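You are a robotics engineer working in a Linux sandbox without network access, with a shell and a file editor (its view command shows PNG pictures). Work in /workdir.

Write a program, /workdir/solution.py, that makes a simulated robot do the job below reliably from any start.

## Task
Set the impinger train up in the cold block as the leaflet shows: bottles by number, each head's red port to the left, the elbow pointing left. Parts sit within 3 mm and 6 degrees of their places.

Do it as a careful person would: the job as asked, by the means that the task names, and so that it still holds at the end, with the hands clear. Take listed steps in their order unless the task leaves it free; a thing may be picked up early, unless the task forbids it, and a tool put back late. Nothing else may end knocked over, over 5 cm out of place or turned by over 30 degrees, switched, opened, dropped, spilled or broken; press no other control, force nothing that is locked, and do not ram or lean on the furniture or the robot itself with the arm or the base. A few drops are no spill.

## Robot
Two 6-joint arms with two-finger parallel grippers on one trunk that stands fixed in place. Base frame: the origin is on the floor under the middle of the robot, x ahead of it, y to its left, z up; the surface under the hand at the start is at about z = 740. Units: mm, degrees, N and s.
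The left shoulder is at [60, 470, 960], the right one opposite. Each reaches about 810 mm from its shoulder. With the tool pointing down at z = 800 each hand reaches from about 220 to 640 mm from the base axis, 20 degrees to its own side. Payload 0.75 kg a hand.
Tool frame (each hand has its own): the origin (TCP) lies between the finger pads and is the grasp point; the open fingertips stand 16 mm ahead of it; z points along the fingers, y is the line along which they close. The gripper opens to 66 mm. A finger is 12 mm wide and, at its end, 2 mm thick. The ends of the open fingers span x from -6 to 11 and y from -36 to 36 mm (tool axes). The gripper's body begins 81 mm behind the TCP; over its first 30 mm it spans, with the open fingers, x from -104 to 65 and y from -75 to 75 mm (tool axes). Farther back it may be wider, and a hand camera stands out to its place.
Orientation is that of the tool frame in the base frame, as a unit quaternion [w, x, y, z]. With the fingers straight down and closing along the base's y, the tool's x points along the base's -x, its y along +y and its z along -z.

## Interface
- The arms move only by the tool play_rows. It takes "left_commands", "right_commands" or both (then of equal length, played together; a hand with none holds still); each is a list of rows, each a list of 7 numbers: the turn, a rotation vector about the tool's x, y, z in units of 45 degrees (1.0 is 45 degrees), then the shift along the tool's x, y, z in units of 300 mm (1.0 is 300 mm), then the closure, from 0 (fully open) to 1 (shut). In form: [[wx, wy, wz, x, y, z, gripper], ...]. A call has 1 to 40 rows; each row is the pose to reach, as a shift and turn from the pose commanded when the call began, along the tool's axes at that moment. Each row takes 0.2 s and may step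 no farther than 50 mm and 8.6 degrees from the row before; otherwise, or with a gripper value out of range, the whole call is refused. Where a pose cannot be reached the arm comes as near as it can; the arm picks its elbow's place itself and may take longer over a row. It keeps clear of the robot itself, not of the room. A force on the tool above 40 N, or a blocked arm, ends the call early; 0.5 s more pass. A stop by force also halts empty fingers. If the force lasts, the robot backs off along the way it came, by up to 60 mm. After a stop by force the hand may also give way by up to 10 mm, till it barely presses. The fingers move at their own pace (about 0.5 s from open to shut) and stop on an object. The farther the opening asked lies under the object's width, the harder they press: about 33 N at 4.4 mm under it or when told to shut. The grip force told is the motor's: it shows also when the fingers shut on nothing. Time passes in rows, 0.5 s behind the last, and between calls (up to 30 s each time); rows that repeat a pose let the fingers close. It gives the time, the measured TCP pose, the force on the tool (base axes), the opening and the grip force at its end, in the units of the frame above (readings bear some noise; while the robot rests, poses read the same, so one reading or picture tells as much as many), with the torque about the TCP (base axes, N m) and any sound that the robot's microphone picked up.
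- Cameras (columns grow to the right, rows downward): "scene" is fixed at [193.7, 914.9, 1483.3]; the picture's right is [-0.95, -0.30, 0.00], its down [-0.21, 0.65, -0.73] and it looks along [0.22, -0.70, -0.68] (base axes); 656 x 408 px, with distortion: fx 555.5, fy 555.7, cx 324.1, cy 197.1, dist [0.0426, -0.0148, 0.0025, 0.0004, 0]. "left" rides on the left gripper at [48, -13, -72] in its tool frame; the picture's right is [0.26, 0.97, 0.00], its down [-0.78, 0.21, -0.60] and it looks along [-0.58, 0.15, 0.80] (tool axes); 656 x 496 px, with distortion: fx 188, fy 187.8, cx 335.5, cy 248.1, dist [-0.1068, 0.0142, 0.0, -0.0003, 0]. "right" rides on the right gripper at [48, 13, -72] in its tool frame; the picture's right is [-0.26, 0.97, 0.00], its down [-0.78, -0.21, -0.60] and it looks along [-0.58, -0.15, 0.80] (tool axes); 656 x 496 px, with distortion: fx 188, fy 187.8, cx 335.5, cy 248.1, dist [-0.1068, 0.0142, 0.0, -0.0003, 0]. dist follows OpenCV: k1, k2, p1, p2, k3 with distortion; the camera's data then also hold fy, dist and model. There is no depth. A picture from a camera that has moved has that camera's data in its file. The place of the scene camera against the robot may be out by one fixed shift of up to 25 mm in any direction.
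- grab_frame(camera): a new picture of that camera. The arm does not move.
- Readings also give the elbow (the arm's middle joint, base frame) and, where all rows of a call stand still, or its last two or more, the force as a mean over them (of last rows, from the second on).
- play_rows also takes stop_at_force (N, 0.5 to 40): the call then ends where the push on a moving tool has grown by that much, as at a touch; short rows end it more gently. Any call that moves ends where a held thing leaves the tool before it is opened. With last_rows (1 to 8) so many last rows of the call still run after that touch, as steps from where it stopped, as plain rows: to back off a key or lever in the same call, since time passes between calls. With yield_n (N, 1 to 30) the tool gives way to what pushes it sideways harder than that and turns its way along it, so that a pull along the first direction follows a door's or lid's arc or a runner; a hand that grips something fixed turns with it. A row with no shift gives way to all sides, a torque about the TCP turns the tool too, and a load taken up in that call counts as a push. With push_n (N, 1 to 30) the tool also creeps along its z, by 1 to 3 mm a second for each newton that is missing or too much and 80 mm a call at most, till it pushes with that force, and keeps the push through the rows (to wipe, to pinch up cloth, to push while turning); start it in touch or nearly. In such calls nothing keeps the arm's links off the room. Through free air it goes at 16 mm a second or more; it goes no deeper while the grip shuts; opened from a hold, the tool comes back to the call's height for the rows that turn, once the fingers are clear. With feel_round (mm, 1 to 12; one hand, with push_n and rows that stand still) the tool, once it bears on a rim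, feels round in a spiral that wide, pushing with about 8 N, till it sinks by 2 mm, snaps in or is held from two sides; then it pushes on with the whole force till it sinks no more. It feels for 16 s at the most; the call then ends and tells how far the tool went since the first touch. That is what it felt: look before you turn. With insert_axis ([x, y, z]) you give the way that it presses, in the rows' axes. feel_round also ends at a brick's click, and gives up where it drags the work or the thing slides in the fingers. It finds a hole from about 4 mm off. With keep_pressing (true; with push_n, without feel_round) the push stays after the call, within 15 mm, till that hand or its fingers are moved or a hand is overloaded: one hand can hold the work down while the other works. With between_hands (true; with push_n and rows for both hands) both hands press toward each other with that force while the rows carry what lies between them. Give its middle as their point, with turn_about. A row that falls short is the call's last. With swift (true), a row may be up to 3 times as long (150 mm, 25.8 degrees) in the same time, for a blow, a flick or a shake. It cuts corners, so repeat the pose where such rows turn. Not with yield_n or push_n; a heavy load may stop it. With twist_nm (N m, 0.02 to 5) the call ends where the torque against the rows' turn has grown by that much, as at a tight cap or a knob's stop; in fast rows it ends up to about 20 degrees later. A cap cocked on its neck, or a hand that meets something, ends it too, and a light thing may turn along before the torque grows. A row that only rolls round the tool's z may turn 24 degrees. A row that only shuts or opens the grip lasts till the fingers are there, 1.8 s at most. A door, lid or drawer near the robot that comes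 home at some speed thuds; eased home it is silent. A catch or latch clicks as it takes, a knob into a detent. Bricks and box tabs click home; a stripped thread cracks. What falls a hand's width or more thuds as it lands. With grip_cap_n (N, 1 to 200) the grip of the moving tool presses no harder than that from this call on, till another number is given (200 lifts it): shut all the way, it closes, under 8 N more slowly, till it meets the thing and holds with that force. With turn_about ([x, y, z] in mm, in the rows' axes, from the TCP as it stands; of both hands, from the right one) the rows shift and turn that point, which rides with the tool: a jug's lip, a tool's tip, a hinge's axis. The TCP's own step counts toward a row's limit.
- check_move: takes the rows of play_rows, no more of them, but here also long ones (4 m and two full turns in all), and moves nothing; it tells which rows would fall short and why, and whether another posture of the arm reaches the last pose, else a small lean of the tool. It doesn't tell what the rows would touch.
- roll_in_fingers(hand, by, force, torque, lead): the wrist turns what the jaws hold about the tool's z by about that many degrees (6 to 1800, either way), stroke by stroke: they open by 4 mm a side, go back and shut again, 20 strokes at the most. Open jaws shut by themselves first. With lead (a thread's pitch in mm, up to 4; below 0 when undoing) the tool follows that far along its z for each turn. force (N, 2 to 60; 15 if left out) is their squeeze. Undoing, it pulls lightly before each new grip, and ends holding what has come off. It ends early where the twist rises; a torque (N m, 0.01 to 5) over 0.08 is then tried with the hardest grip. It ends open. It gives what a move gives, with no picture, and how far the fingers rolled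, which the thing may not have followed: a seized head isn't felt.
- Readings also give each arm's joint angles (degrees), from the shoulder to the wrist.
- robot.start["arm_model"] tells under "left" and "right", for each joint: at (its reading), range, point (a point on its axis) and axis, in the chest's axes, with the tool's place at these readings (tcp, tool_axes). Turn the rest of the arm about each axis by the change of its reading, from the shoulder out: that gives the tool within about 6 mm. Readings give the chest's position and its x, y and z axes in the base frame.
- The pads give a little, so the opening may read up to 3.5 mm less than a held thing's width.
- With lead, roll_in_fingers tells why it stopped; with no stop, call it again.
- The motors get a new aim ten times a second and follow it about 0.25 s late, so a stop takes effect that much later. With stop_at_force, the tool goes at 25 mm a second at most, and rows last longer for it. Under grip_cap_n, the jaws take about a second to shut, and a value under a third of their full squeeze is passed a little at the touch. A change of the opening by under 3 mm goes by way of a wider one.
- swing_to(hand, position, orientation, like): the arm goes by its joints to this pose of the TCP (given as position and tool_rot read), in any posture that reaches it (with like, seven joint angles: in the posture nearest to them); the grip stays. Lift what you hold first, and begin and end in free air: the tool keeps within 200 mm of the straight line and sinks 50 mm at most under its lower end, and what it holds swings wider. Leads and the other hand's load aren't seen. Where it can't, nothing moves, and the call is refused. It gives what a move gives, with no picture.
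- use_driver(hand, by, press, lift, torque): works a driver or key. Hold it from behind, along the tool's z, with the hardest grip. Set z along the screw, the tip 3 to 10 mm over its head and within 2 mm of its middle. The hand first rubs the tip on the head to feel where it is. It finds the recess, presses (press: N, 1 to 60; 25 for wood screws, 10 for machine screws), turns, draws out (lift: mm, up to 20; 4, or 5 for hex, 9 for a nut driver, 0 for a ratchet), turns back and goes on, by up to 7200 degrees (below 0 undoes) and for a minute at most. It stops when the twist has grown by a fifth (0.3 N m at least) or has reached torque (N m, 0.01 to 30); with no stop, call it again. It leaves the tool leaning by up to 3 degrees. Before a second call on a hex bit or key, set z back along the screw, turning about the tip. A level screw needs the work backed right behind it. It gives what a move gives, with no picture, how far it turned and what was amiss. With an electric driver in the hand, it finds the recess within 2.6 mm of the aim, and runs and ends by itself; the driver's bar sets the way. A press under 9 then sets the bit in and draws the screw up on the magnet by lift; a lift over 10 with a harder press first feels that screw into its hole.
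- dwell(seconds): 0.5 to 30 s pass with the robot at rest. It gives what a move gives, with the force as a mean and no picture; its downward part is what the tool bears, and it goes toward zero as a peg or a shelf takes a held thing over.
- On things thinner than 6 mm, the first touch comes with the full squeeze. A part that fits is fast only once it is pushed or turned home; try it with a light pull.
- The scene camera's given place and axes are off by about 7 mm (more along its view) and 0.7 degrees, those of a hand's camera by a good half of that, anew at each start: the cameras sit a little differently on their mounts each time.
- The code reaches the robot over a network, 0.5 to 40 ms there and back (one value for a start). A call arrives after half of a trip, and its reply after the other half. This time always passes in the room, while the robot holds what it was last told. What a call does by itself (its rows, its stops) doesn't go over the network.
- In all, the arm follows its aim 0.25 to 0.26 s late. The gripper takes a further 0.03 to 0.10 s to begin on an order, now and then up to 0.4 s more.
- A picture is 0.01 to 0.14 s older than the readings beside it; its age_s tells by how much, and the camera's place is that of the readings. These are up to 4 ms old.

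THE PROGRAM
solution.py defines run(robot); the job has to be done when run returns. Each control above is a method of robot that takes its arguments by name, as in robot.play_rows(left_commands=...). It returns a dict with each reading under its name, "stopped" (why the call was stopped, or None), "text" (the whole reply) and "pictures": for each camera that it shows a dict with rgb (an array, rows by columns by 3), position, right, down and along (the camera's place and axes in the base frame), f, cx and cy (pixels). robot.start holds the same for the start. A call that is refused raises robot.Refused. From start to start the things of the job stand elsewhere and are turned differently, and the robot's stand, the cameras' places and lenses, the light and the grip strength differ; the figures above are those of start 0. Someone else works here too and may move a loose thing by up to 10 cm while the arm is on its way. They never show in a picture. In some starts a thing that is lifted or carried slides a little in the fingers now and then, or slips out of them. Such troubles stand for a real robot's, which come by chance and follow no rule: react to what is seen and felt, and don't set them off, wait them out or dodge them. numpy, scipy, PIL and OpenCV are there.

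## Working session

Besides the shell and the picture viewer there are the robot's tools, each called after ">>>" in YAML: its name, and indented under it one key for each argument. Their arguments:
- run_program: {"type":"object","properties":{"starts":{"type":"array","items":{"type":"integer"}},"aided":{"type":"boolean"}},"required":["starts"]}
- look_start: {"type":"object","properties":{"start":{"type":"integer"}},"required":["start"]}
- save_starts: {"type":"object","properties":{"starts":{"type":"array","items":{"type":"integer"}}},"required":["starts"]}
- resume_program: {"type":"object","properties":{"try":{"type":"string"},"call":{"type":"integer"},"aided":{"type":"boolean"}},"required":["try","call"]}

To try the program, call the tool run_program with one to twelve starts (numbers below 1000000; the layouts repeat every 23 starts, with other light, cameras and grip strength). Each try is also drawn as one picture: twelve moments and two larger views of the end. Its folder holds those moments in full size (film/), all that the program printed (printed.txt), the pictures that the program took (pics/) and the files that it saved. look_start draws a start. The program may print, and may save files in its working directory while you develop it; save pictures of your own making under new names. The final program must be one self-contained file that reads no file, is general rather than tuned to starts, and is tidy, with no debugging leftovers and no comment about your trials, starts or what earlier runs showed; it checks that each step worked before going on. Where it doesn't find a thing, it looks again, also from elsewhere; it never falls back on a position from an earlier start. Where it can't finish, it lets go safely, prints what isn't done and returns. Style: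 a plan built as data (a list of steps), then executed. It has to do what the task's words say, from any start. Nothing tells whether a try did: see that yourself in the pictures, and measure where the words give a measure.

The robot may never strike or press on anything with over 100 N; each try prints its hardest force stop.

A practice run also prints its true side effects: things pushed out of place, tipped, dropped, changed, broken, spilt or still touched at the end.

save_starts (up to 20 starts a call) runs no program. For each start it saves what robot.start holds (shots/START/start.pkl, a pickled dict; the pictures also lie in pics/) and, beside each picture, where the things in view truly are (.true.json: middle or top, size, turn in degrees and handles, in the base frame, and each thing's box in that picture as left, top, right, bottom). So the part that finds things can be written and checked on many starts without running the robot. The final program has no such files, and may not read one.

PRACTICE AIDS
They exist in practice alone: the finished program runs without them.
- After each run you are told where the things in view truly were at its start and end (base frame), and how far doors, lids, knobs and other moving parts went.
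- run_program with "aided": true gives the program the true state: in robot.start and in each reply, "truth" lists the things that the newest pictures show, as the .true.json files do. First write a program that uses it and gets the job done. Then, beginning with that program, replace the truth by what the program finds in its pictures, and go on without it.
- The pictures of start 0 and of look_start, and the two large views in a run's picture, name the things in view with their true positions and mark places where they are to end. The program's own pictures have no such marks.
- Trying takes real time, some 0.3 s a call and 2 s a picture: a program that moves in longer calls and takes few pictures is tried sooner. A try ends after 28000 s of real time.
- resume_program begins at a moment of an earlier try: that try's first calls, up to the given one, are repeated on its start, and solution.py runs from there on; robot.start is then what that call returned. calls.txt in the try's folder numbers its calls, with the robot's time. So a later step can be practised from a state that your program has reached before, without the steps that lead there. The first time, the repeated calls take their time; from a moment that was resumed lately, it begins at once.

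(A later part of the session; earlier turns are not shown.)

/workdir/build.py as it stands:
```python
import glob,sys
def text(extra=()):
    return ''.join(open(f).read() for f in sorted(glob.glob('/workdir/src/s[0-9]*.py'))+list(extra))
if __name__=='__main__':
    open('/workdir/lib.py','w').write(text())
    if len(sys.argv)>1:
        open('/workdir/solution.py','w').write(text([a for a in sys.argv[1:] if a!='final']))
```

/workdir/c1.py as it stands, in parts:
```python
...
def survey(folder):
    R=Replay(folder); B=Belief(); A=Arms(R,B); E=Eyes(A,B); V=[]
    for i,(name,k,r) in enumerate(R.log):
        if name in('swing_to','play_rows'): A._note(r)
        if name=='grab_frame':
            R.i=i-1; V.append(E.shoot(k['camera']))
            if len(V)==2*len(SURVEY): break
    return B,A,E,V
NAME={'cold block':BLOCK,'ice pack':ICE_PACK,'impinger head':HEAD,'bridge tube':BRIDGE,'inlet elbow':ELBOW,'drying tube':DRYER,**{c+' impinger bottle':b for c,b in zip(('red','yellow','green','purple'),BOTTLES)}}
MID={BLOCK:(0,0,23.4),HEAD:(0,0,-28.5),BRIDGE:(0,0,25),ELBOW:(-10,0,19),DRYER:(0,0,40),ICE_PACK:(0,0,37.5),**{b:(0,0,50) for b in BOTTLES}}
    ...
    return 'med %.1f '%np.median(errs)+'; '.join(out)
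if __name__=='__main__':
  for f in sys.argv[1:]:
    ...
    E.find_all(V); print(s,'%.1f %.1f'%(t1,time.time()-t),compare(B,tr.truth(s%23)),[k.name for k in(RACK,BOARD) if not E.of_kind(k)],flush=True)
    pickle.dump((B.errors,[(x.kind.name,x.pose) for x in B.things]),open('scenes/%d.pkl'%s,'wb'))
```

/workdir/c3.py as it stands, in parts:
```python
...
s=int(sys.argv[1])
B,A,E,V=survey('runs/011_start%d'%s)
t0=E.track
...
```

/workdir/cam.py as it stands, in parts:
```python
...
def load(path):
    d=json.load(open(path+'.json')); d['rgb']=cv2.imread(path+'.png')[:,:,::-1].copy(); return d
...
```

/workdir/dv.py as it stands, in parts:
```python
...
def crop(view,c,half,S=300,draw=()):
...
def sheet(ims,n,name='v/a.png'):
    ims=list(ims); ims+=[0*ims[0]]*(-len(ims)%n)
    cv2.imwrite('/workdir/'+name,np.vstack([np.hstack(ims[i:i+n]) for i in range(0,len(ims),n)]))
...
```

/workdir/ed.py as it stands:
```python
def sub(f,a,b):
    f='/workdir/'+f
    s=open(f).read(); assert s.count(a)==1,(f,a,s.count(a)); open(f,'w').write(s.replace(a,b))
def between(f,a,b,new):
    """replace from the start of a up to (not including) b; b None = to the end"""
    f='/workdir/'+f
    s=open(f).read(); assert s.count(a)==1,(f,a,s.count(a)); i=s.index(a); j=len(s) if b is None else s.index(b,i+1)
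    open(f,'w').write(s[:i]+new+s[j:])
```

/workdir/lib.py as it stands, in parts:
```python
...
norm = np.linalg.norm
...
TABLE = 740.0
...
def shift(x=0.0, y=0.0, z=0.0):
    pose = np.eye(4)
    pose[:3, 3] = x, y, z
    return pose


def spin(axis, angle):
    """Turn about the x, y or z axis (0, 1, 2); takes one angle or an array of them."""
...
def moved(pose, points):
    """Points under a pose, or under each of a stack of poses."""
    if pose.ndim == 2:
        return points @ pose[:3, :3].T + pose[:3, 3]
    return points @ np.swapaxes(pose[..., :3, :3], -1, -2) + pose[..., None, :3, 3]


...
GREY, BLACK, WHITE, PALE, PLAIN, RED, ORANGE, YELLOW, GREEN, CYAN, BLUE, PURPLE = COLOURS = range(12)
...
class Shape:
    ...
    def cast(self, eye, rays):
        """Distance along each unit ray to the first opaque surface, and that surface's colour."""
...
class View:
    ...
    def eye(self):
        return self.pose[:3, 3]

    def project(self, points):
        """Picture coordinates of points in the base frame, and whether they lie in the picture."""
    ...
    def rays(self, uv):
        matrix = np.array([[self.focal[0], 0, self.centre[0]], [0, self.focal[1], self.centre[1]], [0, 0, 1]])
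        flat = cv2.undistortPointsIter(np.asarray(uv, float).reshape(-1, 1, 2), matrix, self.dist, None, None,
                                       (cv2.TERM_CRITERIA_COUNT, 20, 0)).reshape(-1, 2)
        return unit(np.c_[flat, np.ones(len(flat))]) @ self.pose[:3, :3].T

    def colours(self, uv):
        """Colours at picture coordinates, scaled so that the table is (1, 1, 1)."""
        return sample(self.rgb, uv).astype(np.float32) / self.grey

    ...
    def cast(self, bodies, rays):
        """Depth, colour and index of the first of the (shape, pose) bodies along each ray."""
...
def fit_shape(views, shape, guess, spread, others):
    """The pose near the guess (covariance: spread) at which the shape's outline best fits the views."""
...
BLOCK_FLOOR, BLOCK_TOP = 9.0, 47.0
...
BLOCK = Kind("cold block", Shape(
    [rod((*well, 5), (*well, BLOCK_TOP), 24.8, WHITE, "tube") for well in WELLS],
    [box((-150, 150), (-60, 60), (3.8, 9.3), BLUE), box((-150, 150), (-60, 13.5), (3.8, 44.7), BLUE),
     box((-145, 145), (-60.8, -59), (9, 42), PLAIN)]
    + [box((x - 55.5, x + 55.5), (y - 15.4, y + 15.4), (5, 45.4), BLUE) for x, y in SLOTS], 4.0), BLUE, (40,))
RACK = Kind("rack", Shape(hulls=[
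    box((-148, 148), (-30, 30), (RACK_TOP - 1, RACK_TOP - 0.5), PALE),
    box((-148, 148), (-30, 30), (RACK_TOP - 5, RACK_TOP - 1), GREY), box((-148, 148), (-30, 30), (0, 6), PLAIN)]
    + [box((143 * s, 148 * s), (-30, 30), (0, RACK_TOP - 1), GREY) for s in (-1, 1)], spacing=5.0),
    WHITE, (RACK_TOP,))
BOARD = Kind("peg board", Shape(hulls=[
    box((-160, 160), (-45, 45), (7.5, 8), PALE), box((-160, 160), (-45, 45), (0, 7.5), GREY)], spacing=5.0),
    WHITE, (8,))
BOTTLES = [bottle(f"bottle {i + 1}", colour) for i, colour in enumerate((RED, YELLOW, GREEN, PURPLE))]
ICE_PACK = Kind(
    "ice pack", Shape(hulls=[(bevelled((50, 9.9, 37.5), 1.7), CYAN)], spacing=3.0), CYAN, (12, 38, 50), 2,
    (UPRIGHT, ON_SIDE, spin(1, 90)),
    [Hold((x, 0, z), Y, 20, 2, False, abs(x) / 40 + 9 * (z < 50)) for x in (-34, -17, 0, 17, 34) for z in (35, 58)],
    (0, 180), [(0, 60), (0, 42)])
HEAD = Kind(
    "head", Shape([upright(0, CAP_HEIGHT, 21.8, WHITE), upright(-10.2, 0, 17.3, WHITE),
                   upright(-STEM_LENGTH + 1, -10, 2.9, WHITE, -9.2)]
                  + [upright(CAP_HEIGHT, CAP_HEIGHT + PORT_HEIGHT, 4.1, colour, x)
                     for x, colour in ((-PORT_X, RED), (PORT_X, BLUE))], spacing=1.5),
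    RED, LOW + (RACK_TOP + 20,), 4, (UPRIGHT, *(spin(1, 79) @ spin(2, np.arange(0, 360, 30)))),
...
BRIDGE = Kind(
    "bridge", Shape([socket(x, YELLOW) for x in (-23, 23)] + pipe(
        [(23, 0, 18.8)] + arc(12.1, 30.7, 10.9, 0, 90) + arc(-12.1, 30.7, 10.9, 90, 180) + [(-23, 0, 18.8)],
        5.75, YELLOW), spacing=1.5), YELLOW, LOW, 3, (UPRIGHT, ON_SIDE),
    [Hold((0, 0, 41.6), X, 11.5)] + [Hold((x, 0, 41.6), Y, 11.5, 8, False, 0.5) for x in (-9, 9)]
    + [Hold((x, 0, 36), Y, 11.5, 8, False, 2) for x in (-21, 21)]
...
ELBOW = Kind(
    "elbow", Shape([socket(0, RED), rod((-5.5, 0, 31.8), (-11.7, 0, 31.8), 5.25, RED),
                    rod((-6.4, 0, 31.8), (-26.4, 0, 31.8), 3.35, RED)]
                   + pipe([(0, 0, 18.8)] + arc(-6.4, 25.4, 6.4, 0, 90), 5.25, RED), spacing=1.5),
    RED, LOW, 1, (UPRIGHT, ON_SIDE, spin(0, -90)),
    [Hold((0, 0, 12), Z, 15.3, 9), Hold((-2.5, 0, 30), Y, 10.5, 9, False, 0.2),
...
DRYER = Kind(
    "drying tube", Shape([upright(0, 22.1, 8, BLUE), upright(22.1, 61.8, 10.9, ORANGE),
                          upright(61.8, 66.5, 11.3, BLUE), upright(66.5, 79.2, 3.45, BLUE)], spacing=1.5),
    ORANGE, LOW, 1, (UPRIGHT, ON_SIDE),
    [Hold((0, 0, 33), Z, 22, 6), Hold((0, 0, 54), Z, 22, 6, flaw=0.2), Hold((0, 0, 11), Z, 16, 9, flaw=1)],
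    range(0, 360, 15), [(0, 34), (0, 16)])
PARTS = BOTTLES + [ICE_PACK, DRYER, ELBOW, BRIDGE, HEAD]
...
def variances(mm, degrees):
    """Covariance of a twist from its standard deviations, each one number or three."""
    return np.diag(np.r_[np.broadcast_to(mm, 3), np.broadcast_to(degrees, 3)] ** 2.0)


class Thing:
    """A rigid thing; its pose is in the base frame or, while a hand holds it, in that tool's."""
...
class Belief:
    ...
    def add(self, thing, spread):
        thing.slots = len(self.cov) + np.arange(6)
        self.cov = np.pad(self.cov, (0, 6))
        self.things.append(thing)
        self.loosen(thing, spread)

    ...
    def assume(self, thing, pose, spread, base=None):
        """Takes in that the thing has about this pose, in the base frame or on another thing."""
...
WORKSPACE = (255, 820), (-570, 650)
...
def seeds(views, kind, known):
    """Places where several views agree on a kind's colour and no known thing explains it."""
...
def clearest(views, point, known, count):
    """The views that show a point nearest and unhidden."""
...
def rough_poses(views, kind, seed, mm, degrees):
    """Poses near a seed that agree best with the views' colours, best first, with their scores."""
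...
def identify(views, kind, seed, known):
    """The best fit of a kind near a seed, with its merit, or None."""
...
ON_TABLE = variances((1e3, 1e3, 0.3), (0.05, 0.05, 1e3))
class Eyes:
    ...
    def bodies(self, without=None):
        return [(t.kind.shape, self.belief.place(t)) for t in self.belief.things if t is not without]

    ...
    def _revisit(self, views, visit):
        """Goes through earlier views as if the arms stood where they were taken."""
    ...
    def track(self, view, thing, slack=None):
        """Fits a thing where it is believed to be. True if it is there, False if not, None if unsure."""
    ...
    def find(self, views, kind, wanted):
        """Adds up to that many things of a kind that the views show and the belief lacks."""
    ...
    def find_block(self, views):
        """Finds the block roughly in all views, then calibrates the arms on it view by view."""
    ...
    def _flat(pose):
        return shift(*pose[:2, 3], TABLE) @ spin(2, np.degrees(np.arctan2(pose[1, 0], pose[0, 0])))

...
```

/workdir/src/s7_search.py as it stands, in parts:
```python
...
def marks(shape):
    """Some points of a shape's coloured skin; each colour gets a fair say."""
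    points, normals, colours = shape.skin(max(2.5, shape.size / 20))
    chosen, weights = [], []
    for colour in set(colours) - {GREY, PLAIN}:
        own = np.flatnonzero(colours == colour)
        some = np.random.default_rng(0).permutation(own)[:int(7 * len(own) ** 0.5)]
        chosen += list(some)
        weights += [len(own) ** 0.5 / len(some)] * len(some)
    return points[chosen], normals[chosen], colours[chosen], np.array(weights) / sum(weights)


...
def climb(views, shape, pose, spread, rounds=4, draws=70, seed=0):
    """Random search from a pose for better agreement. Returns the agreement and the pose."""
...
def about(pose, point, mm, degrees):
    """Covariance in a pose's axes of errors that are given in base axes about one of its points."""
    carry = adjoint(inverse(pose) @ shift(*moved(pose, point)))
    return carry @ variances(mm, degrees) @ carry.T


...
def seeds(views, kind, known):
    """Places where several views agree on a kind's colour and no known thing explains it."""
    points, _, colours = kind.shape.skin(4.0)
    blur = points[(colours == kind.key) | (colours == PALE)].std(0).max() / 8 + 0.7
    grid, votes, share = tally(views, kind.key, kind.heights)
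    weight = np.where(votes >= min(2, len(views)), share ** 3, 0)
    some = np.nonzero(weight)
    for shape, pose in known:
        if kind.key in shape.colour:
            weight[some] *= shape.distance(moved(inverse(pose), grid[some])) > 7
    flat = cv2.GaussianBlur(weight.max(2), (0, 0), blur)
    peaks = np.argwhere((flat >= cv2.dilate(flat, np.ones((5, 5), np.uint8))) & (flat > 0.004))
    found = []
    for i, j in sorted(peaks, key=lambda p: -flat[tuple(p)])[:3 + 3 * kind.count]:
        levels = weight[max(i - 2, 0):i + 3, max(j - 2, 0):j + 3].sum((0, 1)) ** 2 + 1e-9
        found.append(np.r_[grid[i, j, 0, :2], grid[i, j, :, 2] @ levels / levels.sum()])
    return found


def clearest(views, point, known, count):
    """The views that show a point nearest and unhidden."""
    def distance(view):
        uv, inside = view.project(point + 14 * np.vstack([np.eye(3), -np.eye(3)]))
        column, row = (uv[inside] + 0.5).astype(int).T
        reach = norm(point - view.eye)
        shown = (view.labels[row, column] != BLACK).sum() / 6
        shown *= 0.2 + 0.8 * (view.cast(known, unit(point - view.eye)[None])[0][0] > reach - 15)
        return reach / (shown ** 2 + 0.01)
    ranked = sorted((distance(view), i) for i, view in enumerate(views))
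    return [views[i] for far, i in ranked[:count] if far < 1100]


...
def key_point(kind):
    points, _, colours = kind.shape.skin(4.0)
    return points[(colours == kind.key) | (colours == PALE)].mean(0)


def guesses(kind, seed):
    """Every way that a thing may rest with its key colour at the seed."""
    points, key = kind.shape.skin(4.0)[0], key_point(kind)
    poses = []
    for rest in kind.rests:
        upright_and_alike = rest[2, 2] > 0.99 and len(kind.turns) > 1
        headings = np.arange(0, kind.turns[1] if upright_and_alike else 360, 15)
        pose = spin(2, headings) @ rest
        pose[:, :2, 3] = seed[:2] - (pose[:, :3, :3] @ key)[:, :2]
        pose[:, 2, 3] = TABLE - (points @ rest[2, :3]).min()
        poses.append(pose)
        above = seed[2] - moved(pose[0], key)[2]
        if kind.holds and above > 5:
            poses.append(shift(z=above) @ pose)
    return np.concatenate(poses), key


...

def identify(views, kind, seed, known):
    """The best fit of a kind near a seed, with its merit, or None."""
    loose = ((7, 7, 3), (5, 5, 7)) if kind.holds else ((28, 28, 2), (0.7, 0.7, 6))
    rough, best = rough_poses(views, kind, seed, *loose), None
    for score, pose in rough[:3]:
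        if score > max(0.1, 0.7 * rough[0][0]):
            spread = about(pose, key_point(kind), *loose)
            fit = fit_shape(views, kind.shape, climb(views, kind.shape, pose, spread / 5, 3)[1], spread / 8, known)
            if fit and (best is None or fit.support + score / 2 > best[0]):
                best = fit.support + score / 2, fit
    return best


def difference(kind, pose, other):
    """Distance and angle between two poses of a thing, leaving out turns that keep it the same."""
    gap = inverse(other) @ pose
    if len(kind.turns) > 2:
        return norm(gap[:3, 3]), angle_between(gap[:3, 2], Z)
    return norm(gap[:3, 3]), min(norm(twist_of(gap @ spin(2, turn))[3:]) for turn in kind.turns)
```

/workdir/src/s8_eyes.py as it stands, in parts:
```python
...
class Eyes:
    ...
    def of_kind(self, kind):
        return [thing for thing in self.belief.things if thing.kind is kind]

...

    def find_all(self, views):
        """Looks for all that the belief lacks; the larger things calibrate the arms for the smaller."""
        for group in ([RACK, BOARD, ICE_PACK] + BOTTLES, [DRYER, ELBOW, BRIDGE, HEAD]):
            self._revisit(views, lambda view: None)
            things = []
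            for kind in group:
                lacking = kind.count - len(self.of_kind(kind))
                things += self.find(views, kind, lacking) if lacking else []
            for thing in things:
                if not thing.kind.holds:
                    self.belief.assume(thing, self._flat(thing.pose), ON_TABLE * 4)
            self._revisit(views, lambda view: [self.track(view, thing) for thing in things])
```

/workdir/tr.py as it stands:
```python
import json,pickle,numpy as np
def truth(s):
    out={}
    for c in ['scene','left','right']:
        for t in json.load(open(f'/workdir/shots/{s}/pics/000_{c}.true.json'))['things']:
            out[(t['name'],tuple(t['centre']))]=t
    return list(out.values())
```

```bash
cd /workdir && export OMP_NUM_THREADS=1 && cat > c4.py <<'E'
from c1 import *
# state just before the second group
def prep(s):
    B,A,E,V=survey('runs/011_start%d'%s); E.find_block(V)
    E._revisit(V,lambda v:None); things=[]
    for kind in [RACK, BOARD, ICE_PACK] + BOTTLES: things+=E.find(V,kind,kind.count)
    for thing in things:
        if not thing.kind.holds: B.assume(thing, E._flat(thing.pose), ON_TABLE * 4)
    E._revisit(V, lambda view: [E.track(view, thing) for thing in things]); E._revisit(V,lambda v:None)
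    return B,A,E,V
if __name__=='__main__':
  ims=[]
  for s in map(int,sys.argv[1:]):
    B,A,E,V=prep(s); known=E.bodies()
    H=[t for t in tr.truth(s%23) if t['name']=='impinger head']
    print(s,[(t['centre'],t['tilt']) for t in H])
    for seed in seeds(V,HEAD,known):
        cl=clearest(V,seed,known,4); r=identify(cl,HEAD,seed,known) if cl else None
        print('  seed',seed.round(),[V.index(v) for v in cl],'rough %.2f'%rough_poses(cl,HEAD,seed,(7,7,3),(5,5,7))[0][0] if cl else '', r and ('%.2f %.2f %d'%(r[0],r[1].support,r[1].expected),moved(r[1].pose,np.array(MID[HEAD])).round()))
    for t in H:
        c=np.array(t['centre'])+[0,0,25*(t['tilt']<30)]
        ims+=[crop(v,c,70,200) for v in (clearest(V,c,[],3)*3)[:3]]
  sheet(ims,12)
E
python c4.py 0 14 22 13
```

```text
0 [([357.0, 22.0, 756.0], 79), ([420.0, -29.0, 804.0], 0), ([494.0, -25.0, 804.0], 0), ([609.0, 82.0, 756.0], 79)]
  seed [ 305. -190.  757.] [8, 6, 0, 11] rough -0.21 None
  seed [310.  45. 763.] [0, 6, 2, 8] rough 0.48 ('1.06 0.82 992', array([355.,  20., 757.]))
  seed [490. -15. 853.] [7, 1, 6, 0] rough 0.51 ('0.67 0.41 1014', array([536., -14., 841.]))
  seed [555.  85. 763.] [1, 7, 0, 6] rough 0.38 ('0.96 0.77 1013', array([606.,  81., 756.]))
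  seed [415. -20. 853.] [7, 1, 6, 0] rough 0.40 ('0.54 0.34 1010', array([467., -26., 841.]))
  seed [765. 225. 789.] [3, 1, 7, 0] rough 0.38 ('0.38 0.19 910', array([747., 255., 790.]))
  seed [465. 340. 768.] [2, 6, 0] rough 0.03 None
  seed [330. 490. 762.] [5] rough -0.39 None
  seed [745. 100. 769.] [3, 0, 6, 1] rough 0.46 ('0.49 0.26 1064', array([737., 152., 759.]))
  seed [ 375. -530.  853.] [11, 8, 9] rough -0.20 None
  seed [ 375. -525.  853.] [11, 8, 9] rough -0.20 None
  seed [285. -60. 853.] [6, 0, 8, 2] rough -0.11 None
  seed [ 530. -280.  783.] [9, 10, 8, 6] rough -0.17 None
  seed [330. 365. 853.] [2, 5, 3, 6] rough -0.34 None
14 [([362.0, -260.0, 804.0], 0), ([409.0, -176.0, 756.0], 79), ([510.0, -260.0, 804.0], 0), ([651.0, -189.0, 763.0], 92)]
  seed [ 305. -405.  757.] [11, 8, 9, 0] rough 0.08 None
  seed [ 610. -185.  758.] [10, 9, 8, 0] rough 0.02 None
  seed [ 370. -245.  853.] [8, 6, 11, 0] rough 0.43 ('0.48 0.26 870', array([ 414., -267.,  846.]))
  seed [ 420. -120.  763.] [10, 11, 8, 1] rough 0.21 ('0.82 0.72 834', array([ 416., -172.,  758.]))
  seed [ 515. -245.  853.] [9, 8, 10, 2] rough 0.25 ('0.69 0.58 638', array([ 517., -254.,  805.]))
  seed [ 515. -240.  853.] [9, 10, 8, 2] rough 0.28 ('0.72 0.58 637', array([ 518., -254.,  805.]))
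  seed [ 520. -245.  853.] [9, 10, 8, 2] rough 0.29 ('0.71 0.56 643', array([ 517., -254.,  805.]))
  seed [ 520. -240.  853.] [9, 10, 8, 2] rough 0.26 ('0.49 0.36 670', array([ 568., -254.,  837.]))
  seed [730.  10. 790.] [1, 7, 0, 6] rough 0.40 ('0.38 0.19 1022', array([703.,  84., 781.]))
  seed [ 775. -165.  853.] [9, 7, 1, 6] rough 0.64 ('0.48 0.16 897', array([ 757., -115.,  846.]))
  seed [295. 280. 755.] [2, 5] rough -0.43 None
  seed [ 725. -110.  763.] [7, 9, 4] rough 0.36 ('0.30 0.12 537', array([733., -84., 797.]))
  seed [295. 145. 853.] [0, 2, 6, 8] rough -0.40 None
  seed [450.  70. 763.] [1, 0, 7] rough 0.02 None
  seed [450.  80. 767.] [1, 7, 0] rough 0.02 None
22 [([329.0, -149.0, 756.0], 79), ([439.0, -265.0, 804.0], 0), ([513.0, -262.0, 804.0], 0), ([651.0, -257.0, 756.0], 79)]
  seed [ 315. -330.  759.] [8, 11, 9, 0] rough -0.08 None
  seed [ 670. -205.  764.] [9, 7, 1, 8] rough 0.27 ('0.78 0.64 609', array([ 654., -253.,  756.]))
  seed [ 285. -160.  762.] [6, 0, 1, 8] rough 0.54 ('1.02 0.75 1040', array([ 334., -148.,  755.]))
  seed [ 515. -245.  853.] [9, 10, 8, 6] rough 0.43 ('0.62 0.43 707', array([ 514., -260.,  803.]))
  seed [765. -35. 790.] [9, 0, 7, 8] rough 0.41 ('0.34 0.14 934', array([788.,  37., 782.]))
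  seed [ 440. -250.  853.] [9, 8, 6, 10] rough 0.42 ('0.50 0.30 955', array([ 490., -265.,  844.]))
  seed [ 730. -390.  785.] [10, 9, 11, 1] rough -0.24 None
  seed [ 785. -215.  853.] [7, 1, 8, 0] rough 0.59 ('0.49 0.21 884', array([ 774., -163.,  835.]))
  seed [ 735. -160.  780.] [9, 7, 8, 1] rough 0.46 ('0.53 0.29 1069', array([ 736., -108.,  763.]))
  seed [440.  75. 757.] []  None
  seed [350. 400. 751.] [5, 3] rough -0.30 None
  seed [815. -60. 790.] [9, 7, 1, 3] rough 0.34 ('0.30 0.13 983', array([835., -11., 790.]))
  seed [320. 290. 853.] [2, 5, 6, 0] rough -0.21 None
  seed [ 640. -175.  789.] [9, 7, 1, 8] rough 0.03 None
  seed [770.  35. 790.] [1, 3, 7, 9] rough 0.46 ('0.36 0.14 984', array([821.,  49., 795.]))
13 [([336.0, 29.0, 759.0], 84), ([439.0, -85.0, 804.0], 0), ([513.0, -82.0, 804.0], 0), ([587.0, -79.0, 804.0], 0)]
  seed [ 370. -340.  759.] [9, 8, 11, 6] rough -0.26 None
  seed [580. -65. 853.] [7, 1, 6, 0] rough 0.37 ('0.98 0.80 758', array([580., -78., 804.]))
  seed [505. -70. 853.] [7, 6, 0, 10] rough 0.37 ('0.91 0.72 721', array([505., -82., 805.]))
  seed [430. -75. 853.] [7, 6, 1] rough 0.38 ('0.57 0.38 495', array([482., -81., 841.]))
  seed [740.  50. 778.] [1, 3, 0, 2] rough 0.42 ('0.50 0.29 1055', array([733.,  99., 767.]))
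  seed [795. 165. 773.] [3, 1, 4, 2] rough 0.46 ('0.46 0.25 912', array([774., 216., 766.]))
  seed [370.  60. 751.] [0, 1, 8, 7] rough 0.19 ('0.49 0.40 712', array([326.,  32., 755.]))
  seed [ 365. -565.  853.] [11, 8, 9, 0] rough -0.43 None
  seed [300. 430. 759.] [5, 2] rough -0.43 None
  seed [305. 435. 759.] [5] rough -0.34 None
```

View /workdir/v/a.png

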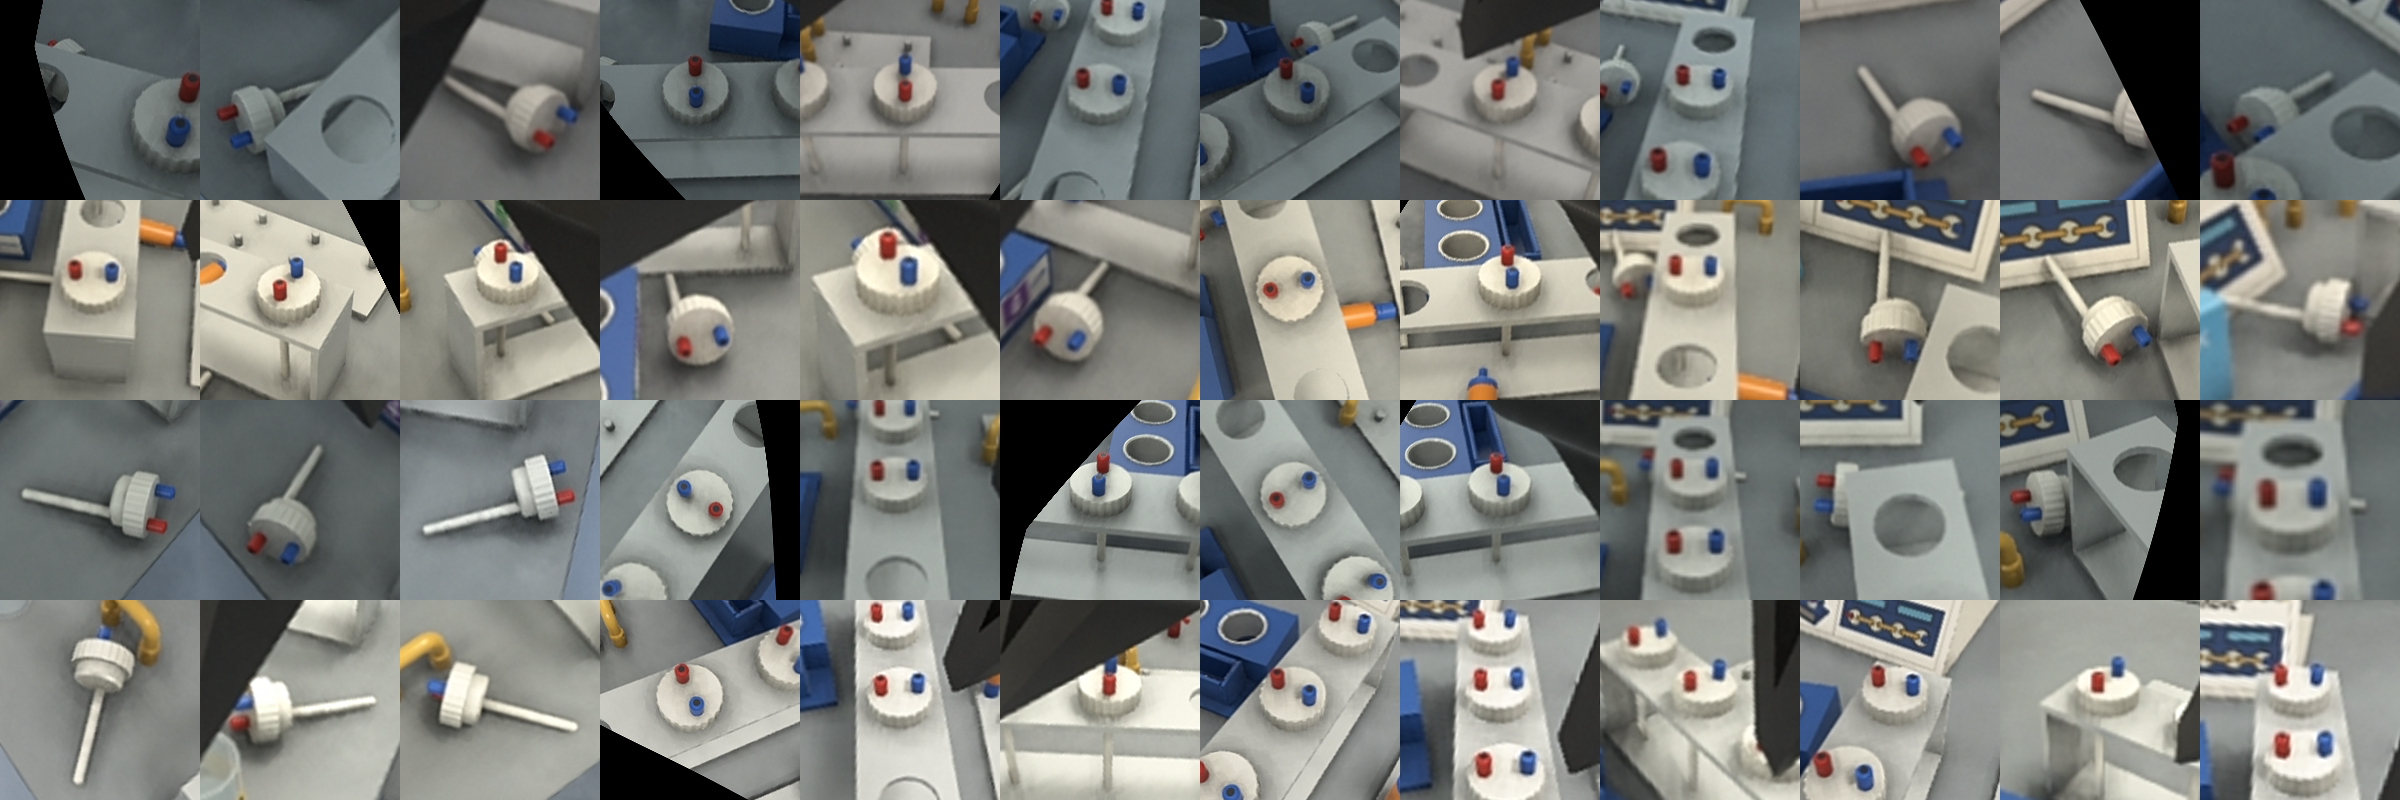

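```bash
cd /workdir && export OMP_NUM_THREADS=1 && cat > c5.py <<'E'
from c1 import *
KN={k.name:k for k in PARTS+[BLOCK,RACK,BOARD]}
rows=[]
for s in (2,4,5,8,9,13,14,19,22):
    B,A,E,V=survey('runs/011_start%d'%s); err,th=pickle.load(open('scenes/%d.pkl'%s,'rb'))
    B.errors=err; E._revisit(V,lambda v:None); bodies=[(KN[n].shape,p) for n,p in th]; names=np.array([n for n,p in th]+['table'])
    out={}
    for vi,v in enumerate(V):
        uv=np.stack(np.meshgrid(np.arange(10,650,6.),np.arange(10,330,6.)),-1).reshape(-1,2); r=v.rays(uv)
        d,c,w=v.cast(bodies+v.robot_parts,r); val=v.colours(uv).max(1); rad=norm(uv-v.centre,axis=1)
        P=v.eye+r*((TABLE-v.eye[2])/r[:,2])[:,None]; ok=(r[:,2]<0)&(P[:,0]>270)&(P[:,0]<700)&(abs(P[:,1])<500)&(w<0)
        for n in('rack','peg board'):
            if n in names:
                m=(w==list(names).index(n))&(c==PALE)&(val>.6)
                if m.sum()>10: out.setdefault(n,[]).append(np.median(val[m]))
        m=ok&(val>.6); rows+=list(zip(rad[m],val[m]))
        out.setdefault('t95',[]).append(np.percentile(val[m],95))
    print(s,{k:' '.join('%.2f'%x for x in v) for k,v in out.items()})
rows=np.array(rows)
for a in range(0,360,40): m=(rows[:,0]>=a)&(rows[:,0]<a+40); print(a,np.percentile(rows[m,1],[10,50,90]))
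E
python c5.py
```

```text
2 {'rack': '1.53 1.56 1.37 1.39 1.33 1.30 1.34 1.54', 't95': '1.37 1.67 1.29 1.26 1.12 1.10 1.31 1.36 1.20 1.08 1.23 1.28'}
4 {'rack': '1.47 1.35 1.14 1.34 1.45 1.15 1.08 1.58 1.01', 't95': '1.11 1.12 1.07 1.12 1.17 1.08 1.34 1.38 1.32 1.26 1.31 1.34', 'peg board': '1.21 1.41 1.29 1.25'}
5 {'rack': '1.55 1.54 1.37 1.38 1.32 1.25 1.72 1.55', 'peg board': '1.12 1.34 1.39 1.47 1.34 1.39 1.33 1.37 1.33 1.40', 't95': '1.12 1.11 1.12 1.14 1.17 1.09 1.30 1.38 1.26 1.15 1.47 1.26'}
8 {'rack': '1.16 0.92 1.01 1.15 1.32 1.11 1.19 1.39 1.05', 'peg board': '1.23 1.24 0.95 1.27 1.27 1.33 1.17 1.21', 't95': '1.09 1.15 1.09 1.12 2.45 1.15 1.25 1.20 1.20 1.11 1.11 1.17'}
9 {'rack': '1.05 1.26 1.38 1.09 1.28 1.33 0.93', 'peg board': '1.29 1.39 1.35 1.37 1.23 1.33 1.29 1.33 1.29 1.34', 't95': '1.19 1.24 1.09 1.21 1.15 1.09 1.16 1.27 1.42 1.51 1.27 1.23'}
13 {'rack': '1.28 1.15 1.08 1.08 1.29 0.94 1.33 1.08', 'peg board': '1.45 1.35 1.33 1.43 1.18 1.11 1.48 1.39', 't95': '1.14 1.13 1.14 1.09 1.15 1.10 1.11 1.26 1.11 1.14 1.18 1.06'}
14 {'peg board': '1.29 1.40 1.38 1.42 1.22 1.22', 't95': '1.09 1.20 1.08 1.12 1.19 1.08 1.32 1.53 1.36 1.37 1.41 1.17'}
19 {'rack': '1.17 1.05 1.40 1.07 1.49 1.20 1.29 1.46 1.01', 't95': '1.11 1.07 1.10 1.16 1.07 1.06 1.39 1.48 1.38 1.46 1.23 1.25', 'peg board': '1.34 1.51 1.29 1.42 1.54'}
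22 {'rack': '1.28 1.42 1.42 1.44 1.34 1.46 1.52', 'peg board': '1.25 1.37 1.43 1.43 1.33 1.30', 't95': '1.14 1.06 1.12 1.19 1.07 1.08 1.24 1.27 1.26 1.10 1.14 1.11'}
0 [0.82 0.99 1.12]
40 [0.79 0.99 1.09]
80 [0.77 0.99 1.1 ]
120 [0.79 1.   1.12]
160 [0.8  1.01 1.14]
200 [0.79 1.01 1.16]
240 [0.82 1.02 1.18]
280 [0.86 1.03 1.19]
320 [0.85 1.02 1.2 ]
```

```bash
cd /workdir && export OMP_NUM_THREADS=1 && cat > c6.py <<'E'
from c1 import *
CELL=3.0
def plates(views,kind,count=3):
    height=kind.heights[0]; hx,hy=kind.shape.high[:2]
    xs,ys=(np.arange(lo-60,hi+60,CELL) for lo,hi in WORKSPACE)
    grid=np.stack(np.meshgrid(xs,ys,[TABLE+height],indexing='ij'),-1)[:,:,0]
    field=np.zeros(grid.shape[:2]+(2,),np.float32); total=np.zeros(grid.shape[:2],np.float32); pic=0*total
    for v in views:
        uv,inside=v.project(grid); val=v.colours(uv).min(-1)
        ok=cv2.erode((inside&(val>.5)).astype(np.uint8),np.ones((3,3),np.uint8))
        level=np.log(val+.1); g=np.dstack(np.gradient(cv2.GaussianBlur(level,(0,0),.7)))
        w=ok/(1+(norm(grid-v.eye,axis=-1)/350)**4)
        field+=g/(norm(g,axis=-1,keepdims=True)+.03)*w[...,None]; total+=w; pic+=w*level
    field=cv2.GaussianBlur(field/(total[...,None]+.3),(0,0),.8)
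    R=int(np.hypot(hx,hy)/CELL)+2; best=[]
    u=np.stack(np.meshgrid(*[np.arange(-R,R+1)*CELL]*2,indexing='ij'),-1)
    for yaw in range(0,180,2):
        loc=u@spin(2,yaw)[:2,:2]; inside=np.clip(.5-(np.abs(loc)-(hx,hy)).max(-1)/CELL,0,1)
        k=np.gradient(inside); sc=sum(cv2.filter2D(field[...,i],-1,k[i].astype(np.float32),borderType=cv2.BORDER_CONSTANT) for i in(0,1))*CELL/(4*(hx+hy))
        i,j=np.unravel_index(sc.argmax(),sc.shape); best.append((sc[i,j],xs[i],ys[j],yaw))
    best.sort(reverse=True); out=[]
    for b in best:
        if all(np.hypot(b[1]-o[1],b[2]-o[2])>40 for o in out): out.append(b)
    return out[:count],pic/(total+1e-3)
ims=[]
for s in map(int,sys.argv[1:]):
    B,A,E,V=survey('runs/011_start%d'%s); E.find_block(V); E._revisit(V,lambda v:None)
    for k in(RACK,BOARD):
        t=time.time(); r,pic=plates(V,k); print(s,k.name,'%.1f'%(time.time()-t),' | '.join('%.2f %d %d %d'%x for x in r))
        im=cv2.cvtColor(np.clip(100+250*pic,0,255).astype(np.uint8),cv2.COLOR_GRAY2BGR)
        c=moved(shift(*r[0][1:3])@spin(2,r[0][3]),np.array([[a*k.shape.high[0],b*k.shape.high[1],0] for a,b in((1,1),(1,-1),(-1,-1),(-1,1))]))
        for p in c: cv2.circle(im,(int((p[1]+630)/CELL),int((p[0]-195)/CELL)),1,(0,0,255),-1)
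        ims.append(im[::-1,::-1][:,150:])
sheet(ims,8)
E
python c6.py 0 2 4 5 7 8 9 13 14 15 19 22
```

```text
0 rack 0.9 0.39 453 -27 4 | 0.19 579 96 86 | 0.18 348 84 84
0 peg board 0.9 0.39 561 -156 178 | 0.26 762 132 86 | 0.22 393 213 80
2 rack 0.9 0.43 447 -102 4 | 0.19 546 21 98 | 0.18 546 69 90
2 peg board 0.9 0.37 429 -222 0 | 0.23 708 201 90 | 0.21 588 171 84
4 rack 0.9 0.33 474 -159 0 | 0.18 294 -462 90 | 0.18 753 48 80
4 peg board 0.9 0.32 480 -270 0 | 0.22 765 42 92 | 0.21 642 -3 102
5 rack 0.9 0.48 477 -111 0 | 0.25 606 -108 4 | 0.23 306 504 88
5 peg board 1.0 0.43 483 -225 0 | 0.23 792 144 82 | 0.23 777 39 80
7 rack 0.9 0.40 426 -69 178 | 0.18 288 -69 4 | 0.16 546 258 84
7 peg board 0.9 0.43 429 -168 0 | 0.24 675 207 82 | 0.21 564 177 84
8 rack 0.9 0.43 477 -231 0 | 0.20 294 432 88 | 0.19 357 -114 92
8 peg board 0.9 0.50 477 -321 0 | 0.24 780 -54 90 | 0.21 393 -27 96
9 rack 0.9 0.34 510 -273 178 | 0.21 330 399 88 | 0.20 333 216 92
9 peg board 0.9 0.44 525 -372 0 | 0.25 825 54 96 | 0.25 414 -255 88
13 rack 0.9 0.37 468 -84 2 | 0.21 606 -72 8 | 0.16 282 438 90
13 peg board 0.9 0.37 474 -207 0 | 0.24 768 78 84 | 0.23 669 144 86
14 rack 0.9 0.48 480 -255 0 | 0.17 297 405 90 | 0.17 345 -279 12
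14 peg board 0.9 0.44 492 -396 176 | 0.24 630 3 90 | 0.20 627 -39 86
15 rack 0.8 0.29 474 -153 0 | 0.19 555 48 94 | 0.17 561 -36 90
15 peg board 0.8 0.39 483 -264 0 | 0.25 624 75 92 | 0.21 393 57 80
19 rack 0.8 0.55 471 -258 0 | 0.25 288 402 90 | 0.20 573 -141 96
19 peg board 0.9 0.44 477 -366 0 | 0.26 747 -42 88 | 0.26 624 -12 90
22 rack 0.9 0.48 480 -261 2 | 0.22 588 -252 8 | 0.20 612 -141 82
22 peg board 0.9 0.42 492 -411 4 | 0.26 780 -24 84 | 0.22 435 -414 0
```

View /workdir/v/a.png

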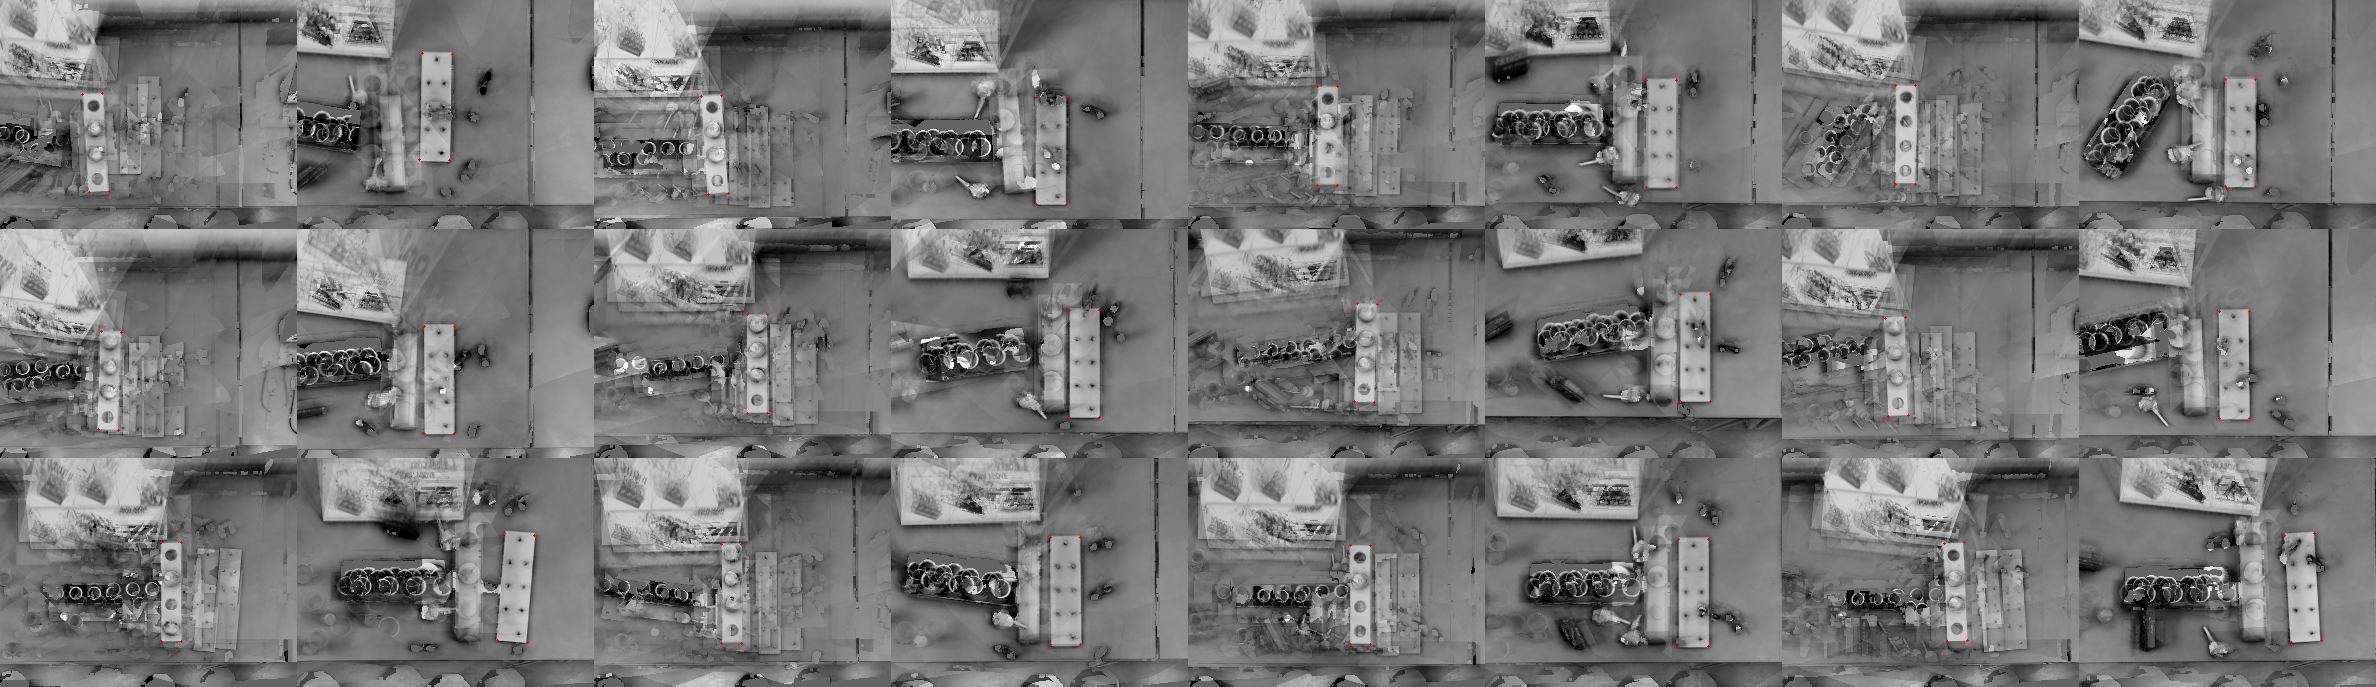

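```bash
cd /workdir && export OMP_NUM_THREADS=1 && python - <<'E'
from ed import *
sub('src/s7_search.py','''def clearest(''','''def plate_pose(views, kind, cell=3.0):
    """Where a pale rectangular top lies: the views are laid over each other at its height and its rim is sought."""
    xs, ys = (np.arange(low - 60, high + 60, cell) for low, high in WORKSPACE)
    grid = np.stack(np.meshgrid(xs, ys, [TABLE + kind.heights[0]], indexing="ij"), -1)[:, :, 0]
    slopes, total = 0, 0.3
    for view in views:
        uv, inside = view.project(grid)
        level = view.colours(uv).min(-1)
        slope = np.array(np.gradient(cv2.GaussianBlur(np.log(level + 0.1), (0, 0), 0.7)))
        weight = cv2.erode((inside & (level > 0.5)).astype(np.uint8), np.ones((3, 3), np.uint8))
        weight = weight / (1 + (norm(grid - view.eye, axis=-1) / 350) ** 4)
        slopes, total = slopes + weight * slope / (norm(slope, axis=0) + 0.03), total + weight
    slopes = [cv2.GaussianBlur(np.float32(slope / total), (0, 0), 0.8) for slope in slopes]
    half, best = kind.shape.high[:2], (0.2, None)
    steps = cell * np.arange(-(norm(half) // cell) - 2, norm(half) // cell + 3)
    around = np.stack(np.meshgrid(steps, steps, indexing="ij"), -1)
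    for yaw in range(0, 180, 2):
        plate = np.clip(0.5 - (np.abs(around @ spin(2, yaw)[:2, :2]) - half).max(-1) / cell, 0, 1)
        score = sum(cv2.filter2D(slope, -1, np.float32(rim), borderType=cv2.BORDER_CONSTANT)
                    for slope, rim in zip(slopes, np.gradient(plate))) * cell / (4 * half.sum())
        i, j = np.unravel_index(score.argmax(), score.shape)
        if score[i, j] > best[0]:
            best = score[i, j], shift(xs[i], ys[j], TABLE) @ spin(2, yaw)
    return best[1]


def clearest(''')
between('src/s8_eyes.py','    def find_all(',None,'''    def find_all(self, views):
        """Looks for all that the belief lacks; the larger things calibrate the arms for the smaller."""
        for group in ([RACK, BOARD, ICE_PACK] + BOTTLES, [DRYER, ELBOW, BRIDGE, HEAD]):
            self._revisit(views, lambda view: None)
            things = []
            for kind in group:
                lacking = kind.count - len(self.of_kind(kind))
                if lacking:
                    things += self.find(views, kind, lacking) if kind.holds else self.find_plate(views, kind)
            self._revisit(views, lambda view: [self.track(view, thing) for thing in things])

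    def find_plate(self, views, kind):
        pose = plate_pose(views, kind)
        if pose is None:
            return []
        thing = Thing(kind, pose)
        self.belief.add(thing, variances((4, 4, 0.6), (0.1, 0.1, 1.5)))
        return [thing]
''')
between('src/s7_search.py','def identify(','def difference(','''def identify(views, kind, seed, known):
    """The best fit of a kind near a seed, with its merit, or None."""
    loose = (7, 7, 3), (5, 5, 7)
    rough, best = rough_poses(views, kind, seed, *loose), None
    for score, pose in rough[:3]:
        if score > max(0.1, 0.7 * rough[0][0]):
            spread = about(pose, key_point(kind), *loose)
            fit = fit_shape(views, kind.shape, climb(views, kind.shape, pose, spread / 5, 3)[1], spread / 8, known)
            if fit and (best is None or fit.support + score / 2 > best[0]):
                best = fit.support + score / 2, fit
    return best


''')
sub('src/s7_search.py','''        weights += [len(own) ** 0.5 / len(some)] * len(some)''','''        weights += [len(own) ** 0.5 / len(some) * (1 if colour >= RED else 0.2)] * len(some)''')
sub('src/s7_search.py','''        if kind.holds and above > 5:''','''        if kind.holds and 5 < above < (200 if rest[2, 2] > 0.99 else BLOCK_TOP + 10):''')
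sub('src/s7_search.py','''    return points[(colours == kind.key) | (colours == PALE)].mean(0)''','''    return points[colours == kind.key].mean(0)''')
sub('src/s7_search.py','''points[(colours == kind.key) | (colours == PALE)].std(0)''','''points[colours == kind.key].std(0)''')
E
python build.py; cat > c7.py <<'E'
from c4 import *
ims=[]
for s in (5,8,19,14):
    B,A,E,V=survey('runs/011_start%d'%s); E.find_block(V); E._revisit(V,lambda v:None)
    th=E.find_plate(V,RACK)+E.find_plate(V,BOARD); res=[]
    E._revisit(V,lambda v:res.append([(E.track(v,t),E.last_fit and round(float(E.last_fit.support),2)) for t in th])); print(res); E._revisit(V,lambda v:None)
    for t,h in((th[1],8),(th[1],20),(th[0],93),(th[0],6)):
        g=np.stack(np.meshgrid(np.arange(-180,180.,.8),np.arange(-60,60.,.8),[h]),-1)[:,:,0]; g=moved(t.pose,g); acc=0;tot=1e-6
        for v in V:
            uv,ins=v.project(g); c=v.colours(uv); w=(ins&(c.max(-1)>.5))/norm(g-v.eye,axis=-1)**4*1e10; acc=acc+c*w[...,None]; tot=tot+w
        im=np.clip(acc/tot[...,None]*140,0,255).astype(np.uint8)[:,:,::-1].copy()
        for x in range(-175,180,25): im[:4 if x%100 else 9,int((x+180)/.8)]=(0,0,255)
        for y in range(-50,60,10): im[int((y+60)/.8),:4 if y%50 else 9]=(0,0,255)
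        ims.append(im)
sheet(ims,4)
E
python c7.py
```

```text
[[(True, 0.99), (True, 0.88)], [(True, 0.97), (None, None)], [(None, 0.95), (None, None)], [(None, None), (None, None)], [(None, None), (None, None)], [(None, None), (None, None)], [(True, 0.96), (True, 0.95)], [(True, 1.0), (True, 1.0)], [(True, 0.85), (True, 1.0)], [(True, 0.88), (True, 1.0)], [(True, 1.0), (True, 0.84)], [(True, 0.97), (True, 0.89)]]
[[(True, 0.92), (True, 0.98)], [(True, 0.93), (True, 0.97)], [(None, None), (None, None)], [(None, None), (None, None)], [(None, None), (None, None)], [(None, None), (None, None)], [(True, 1.0), (True, 0.98)], [(True, 0.9), (None, None)], [(True, 0.89), (True, 1.0)], [(True, 0.99), (True, 0.92)], [(True, 0.66), (True, 1.0)], [(True, 0.99), (True, 0.98)]]
[[(True, 0.95), (True, 0.97)], [(True, 0.94), (True, 0.89)], [(None, None), (None, None)], [(None, None), (None, None)], [(None, None), (None, None)], [(None, None), (None, None)], [(True, 1.0), (True, 0.9)], [(True, 0.99), (None, None)], [(True, 0.99), (True, 0.95)], [(True, 1.0), (True, 0.93)], [(True, 0.69), (True, 0.99)], [(True, 0.97), (True, 0.93)]]
[[(True, 0.92), (None, None)], [(True, 1.0), (None, None)], [(None, None), (None, None)], [(None, None), (None, None)], [(None, None), (None, None)], [(None, None), (None, None)], [(True, 1.0), (True, 1.0)], [(True, 1.0), (None, None)], [(True, 0.98), (True, 0.99)], [(True, 1.0), (True, 0.97)], [(True, 0.72), (True, 1.0)], [(True, 0.79), (True, 0.99)]]
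```

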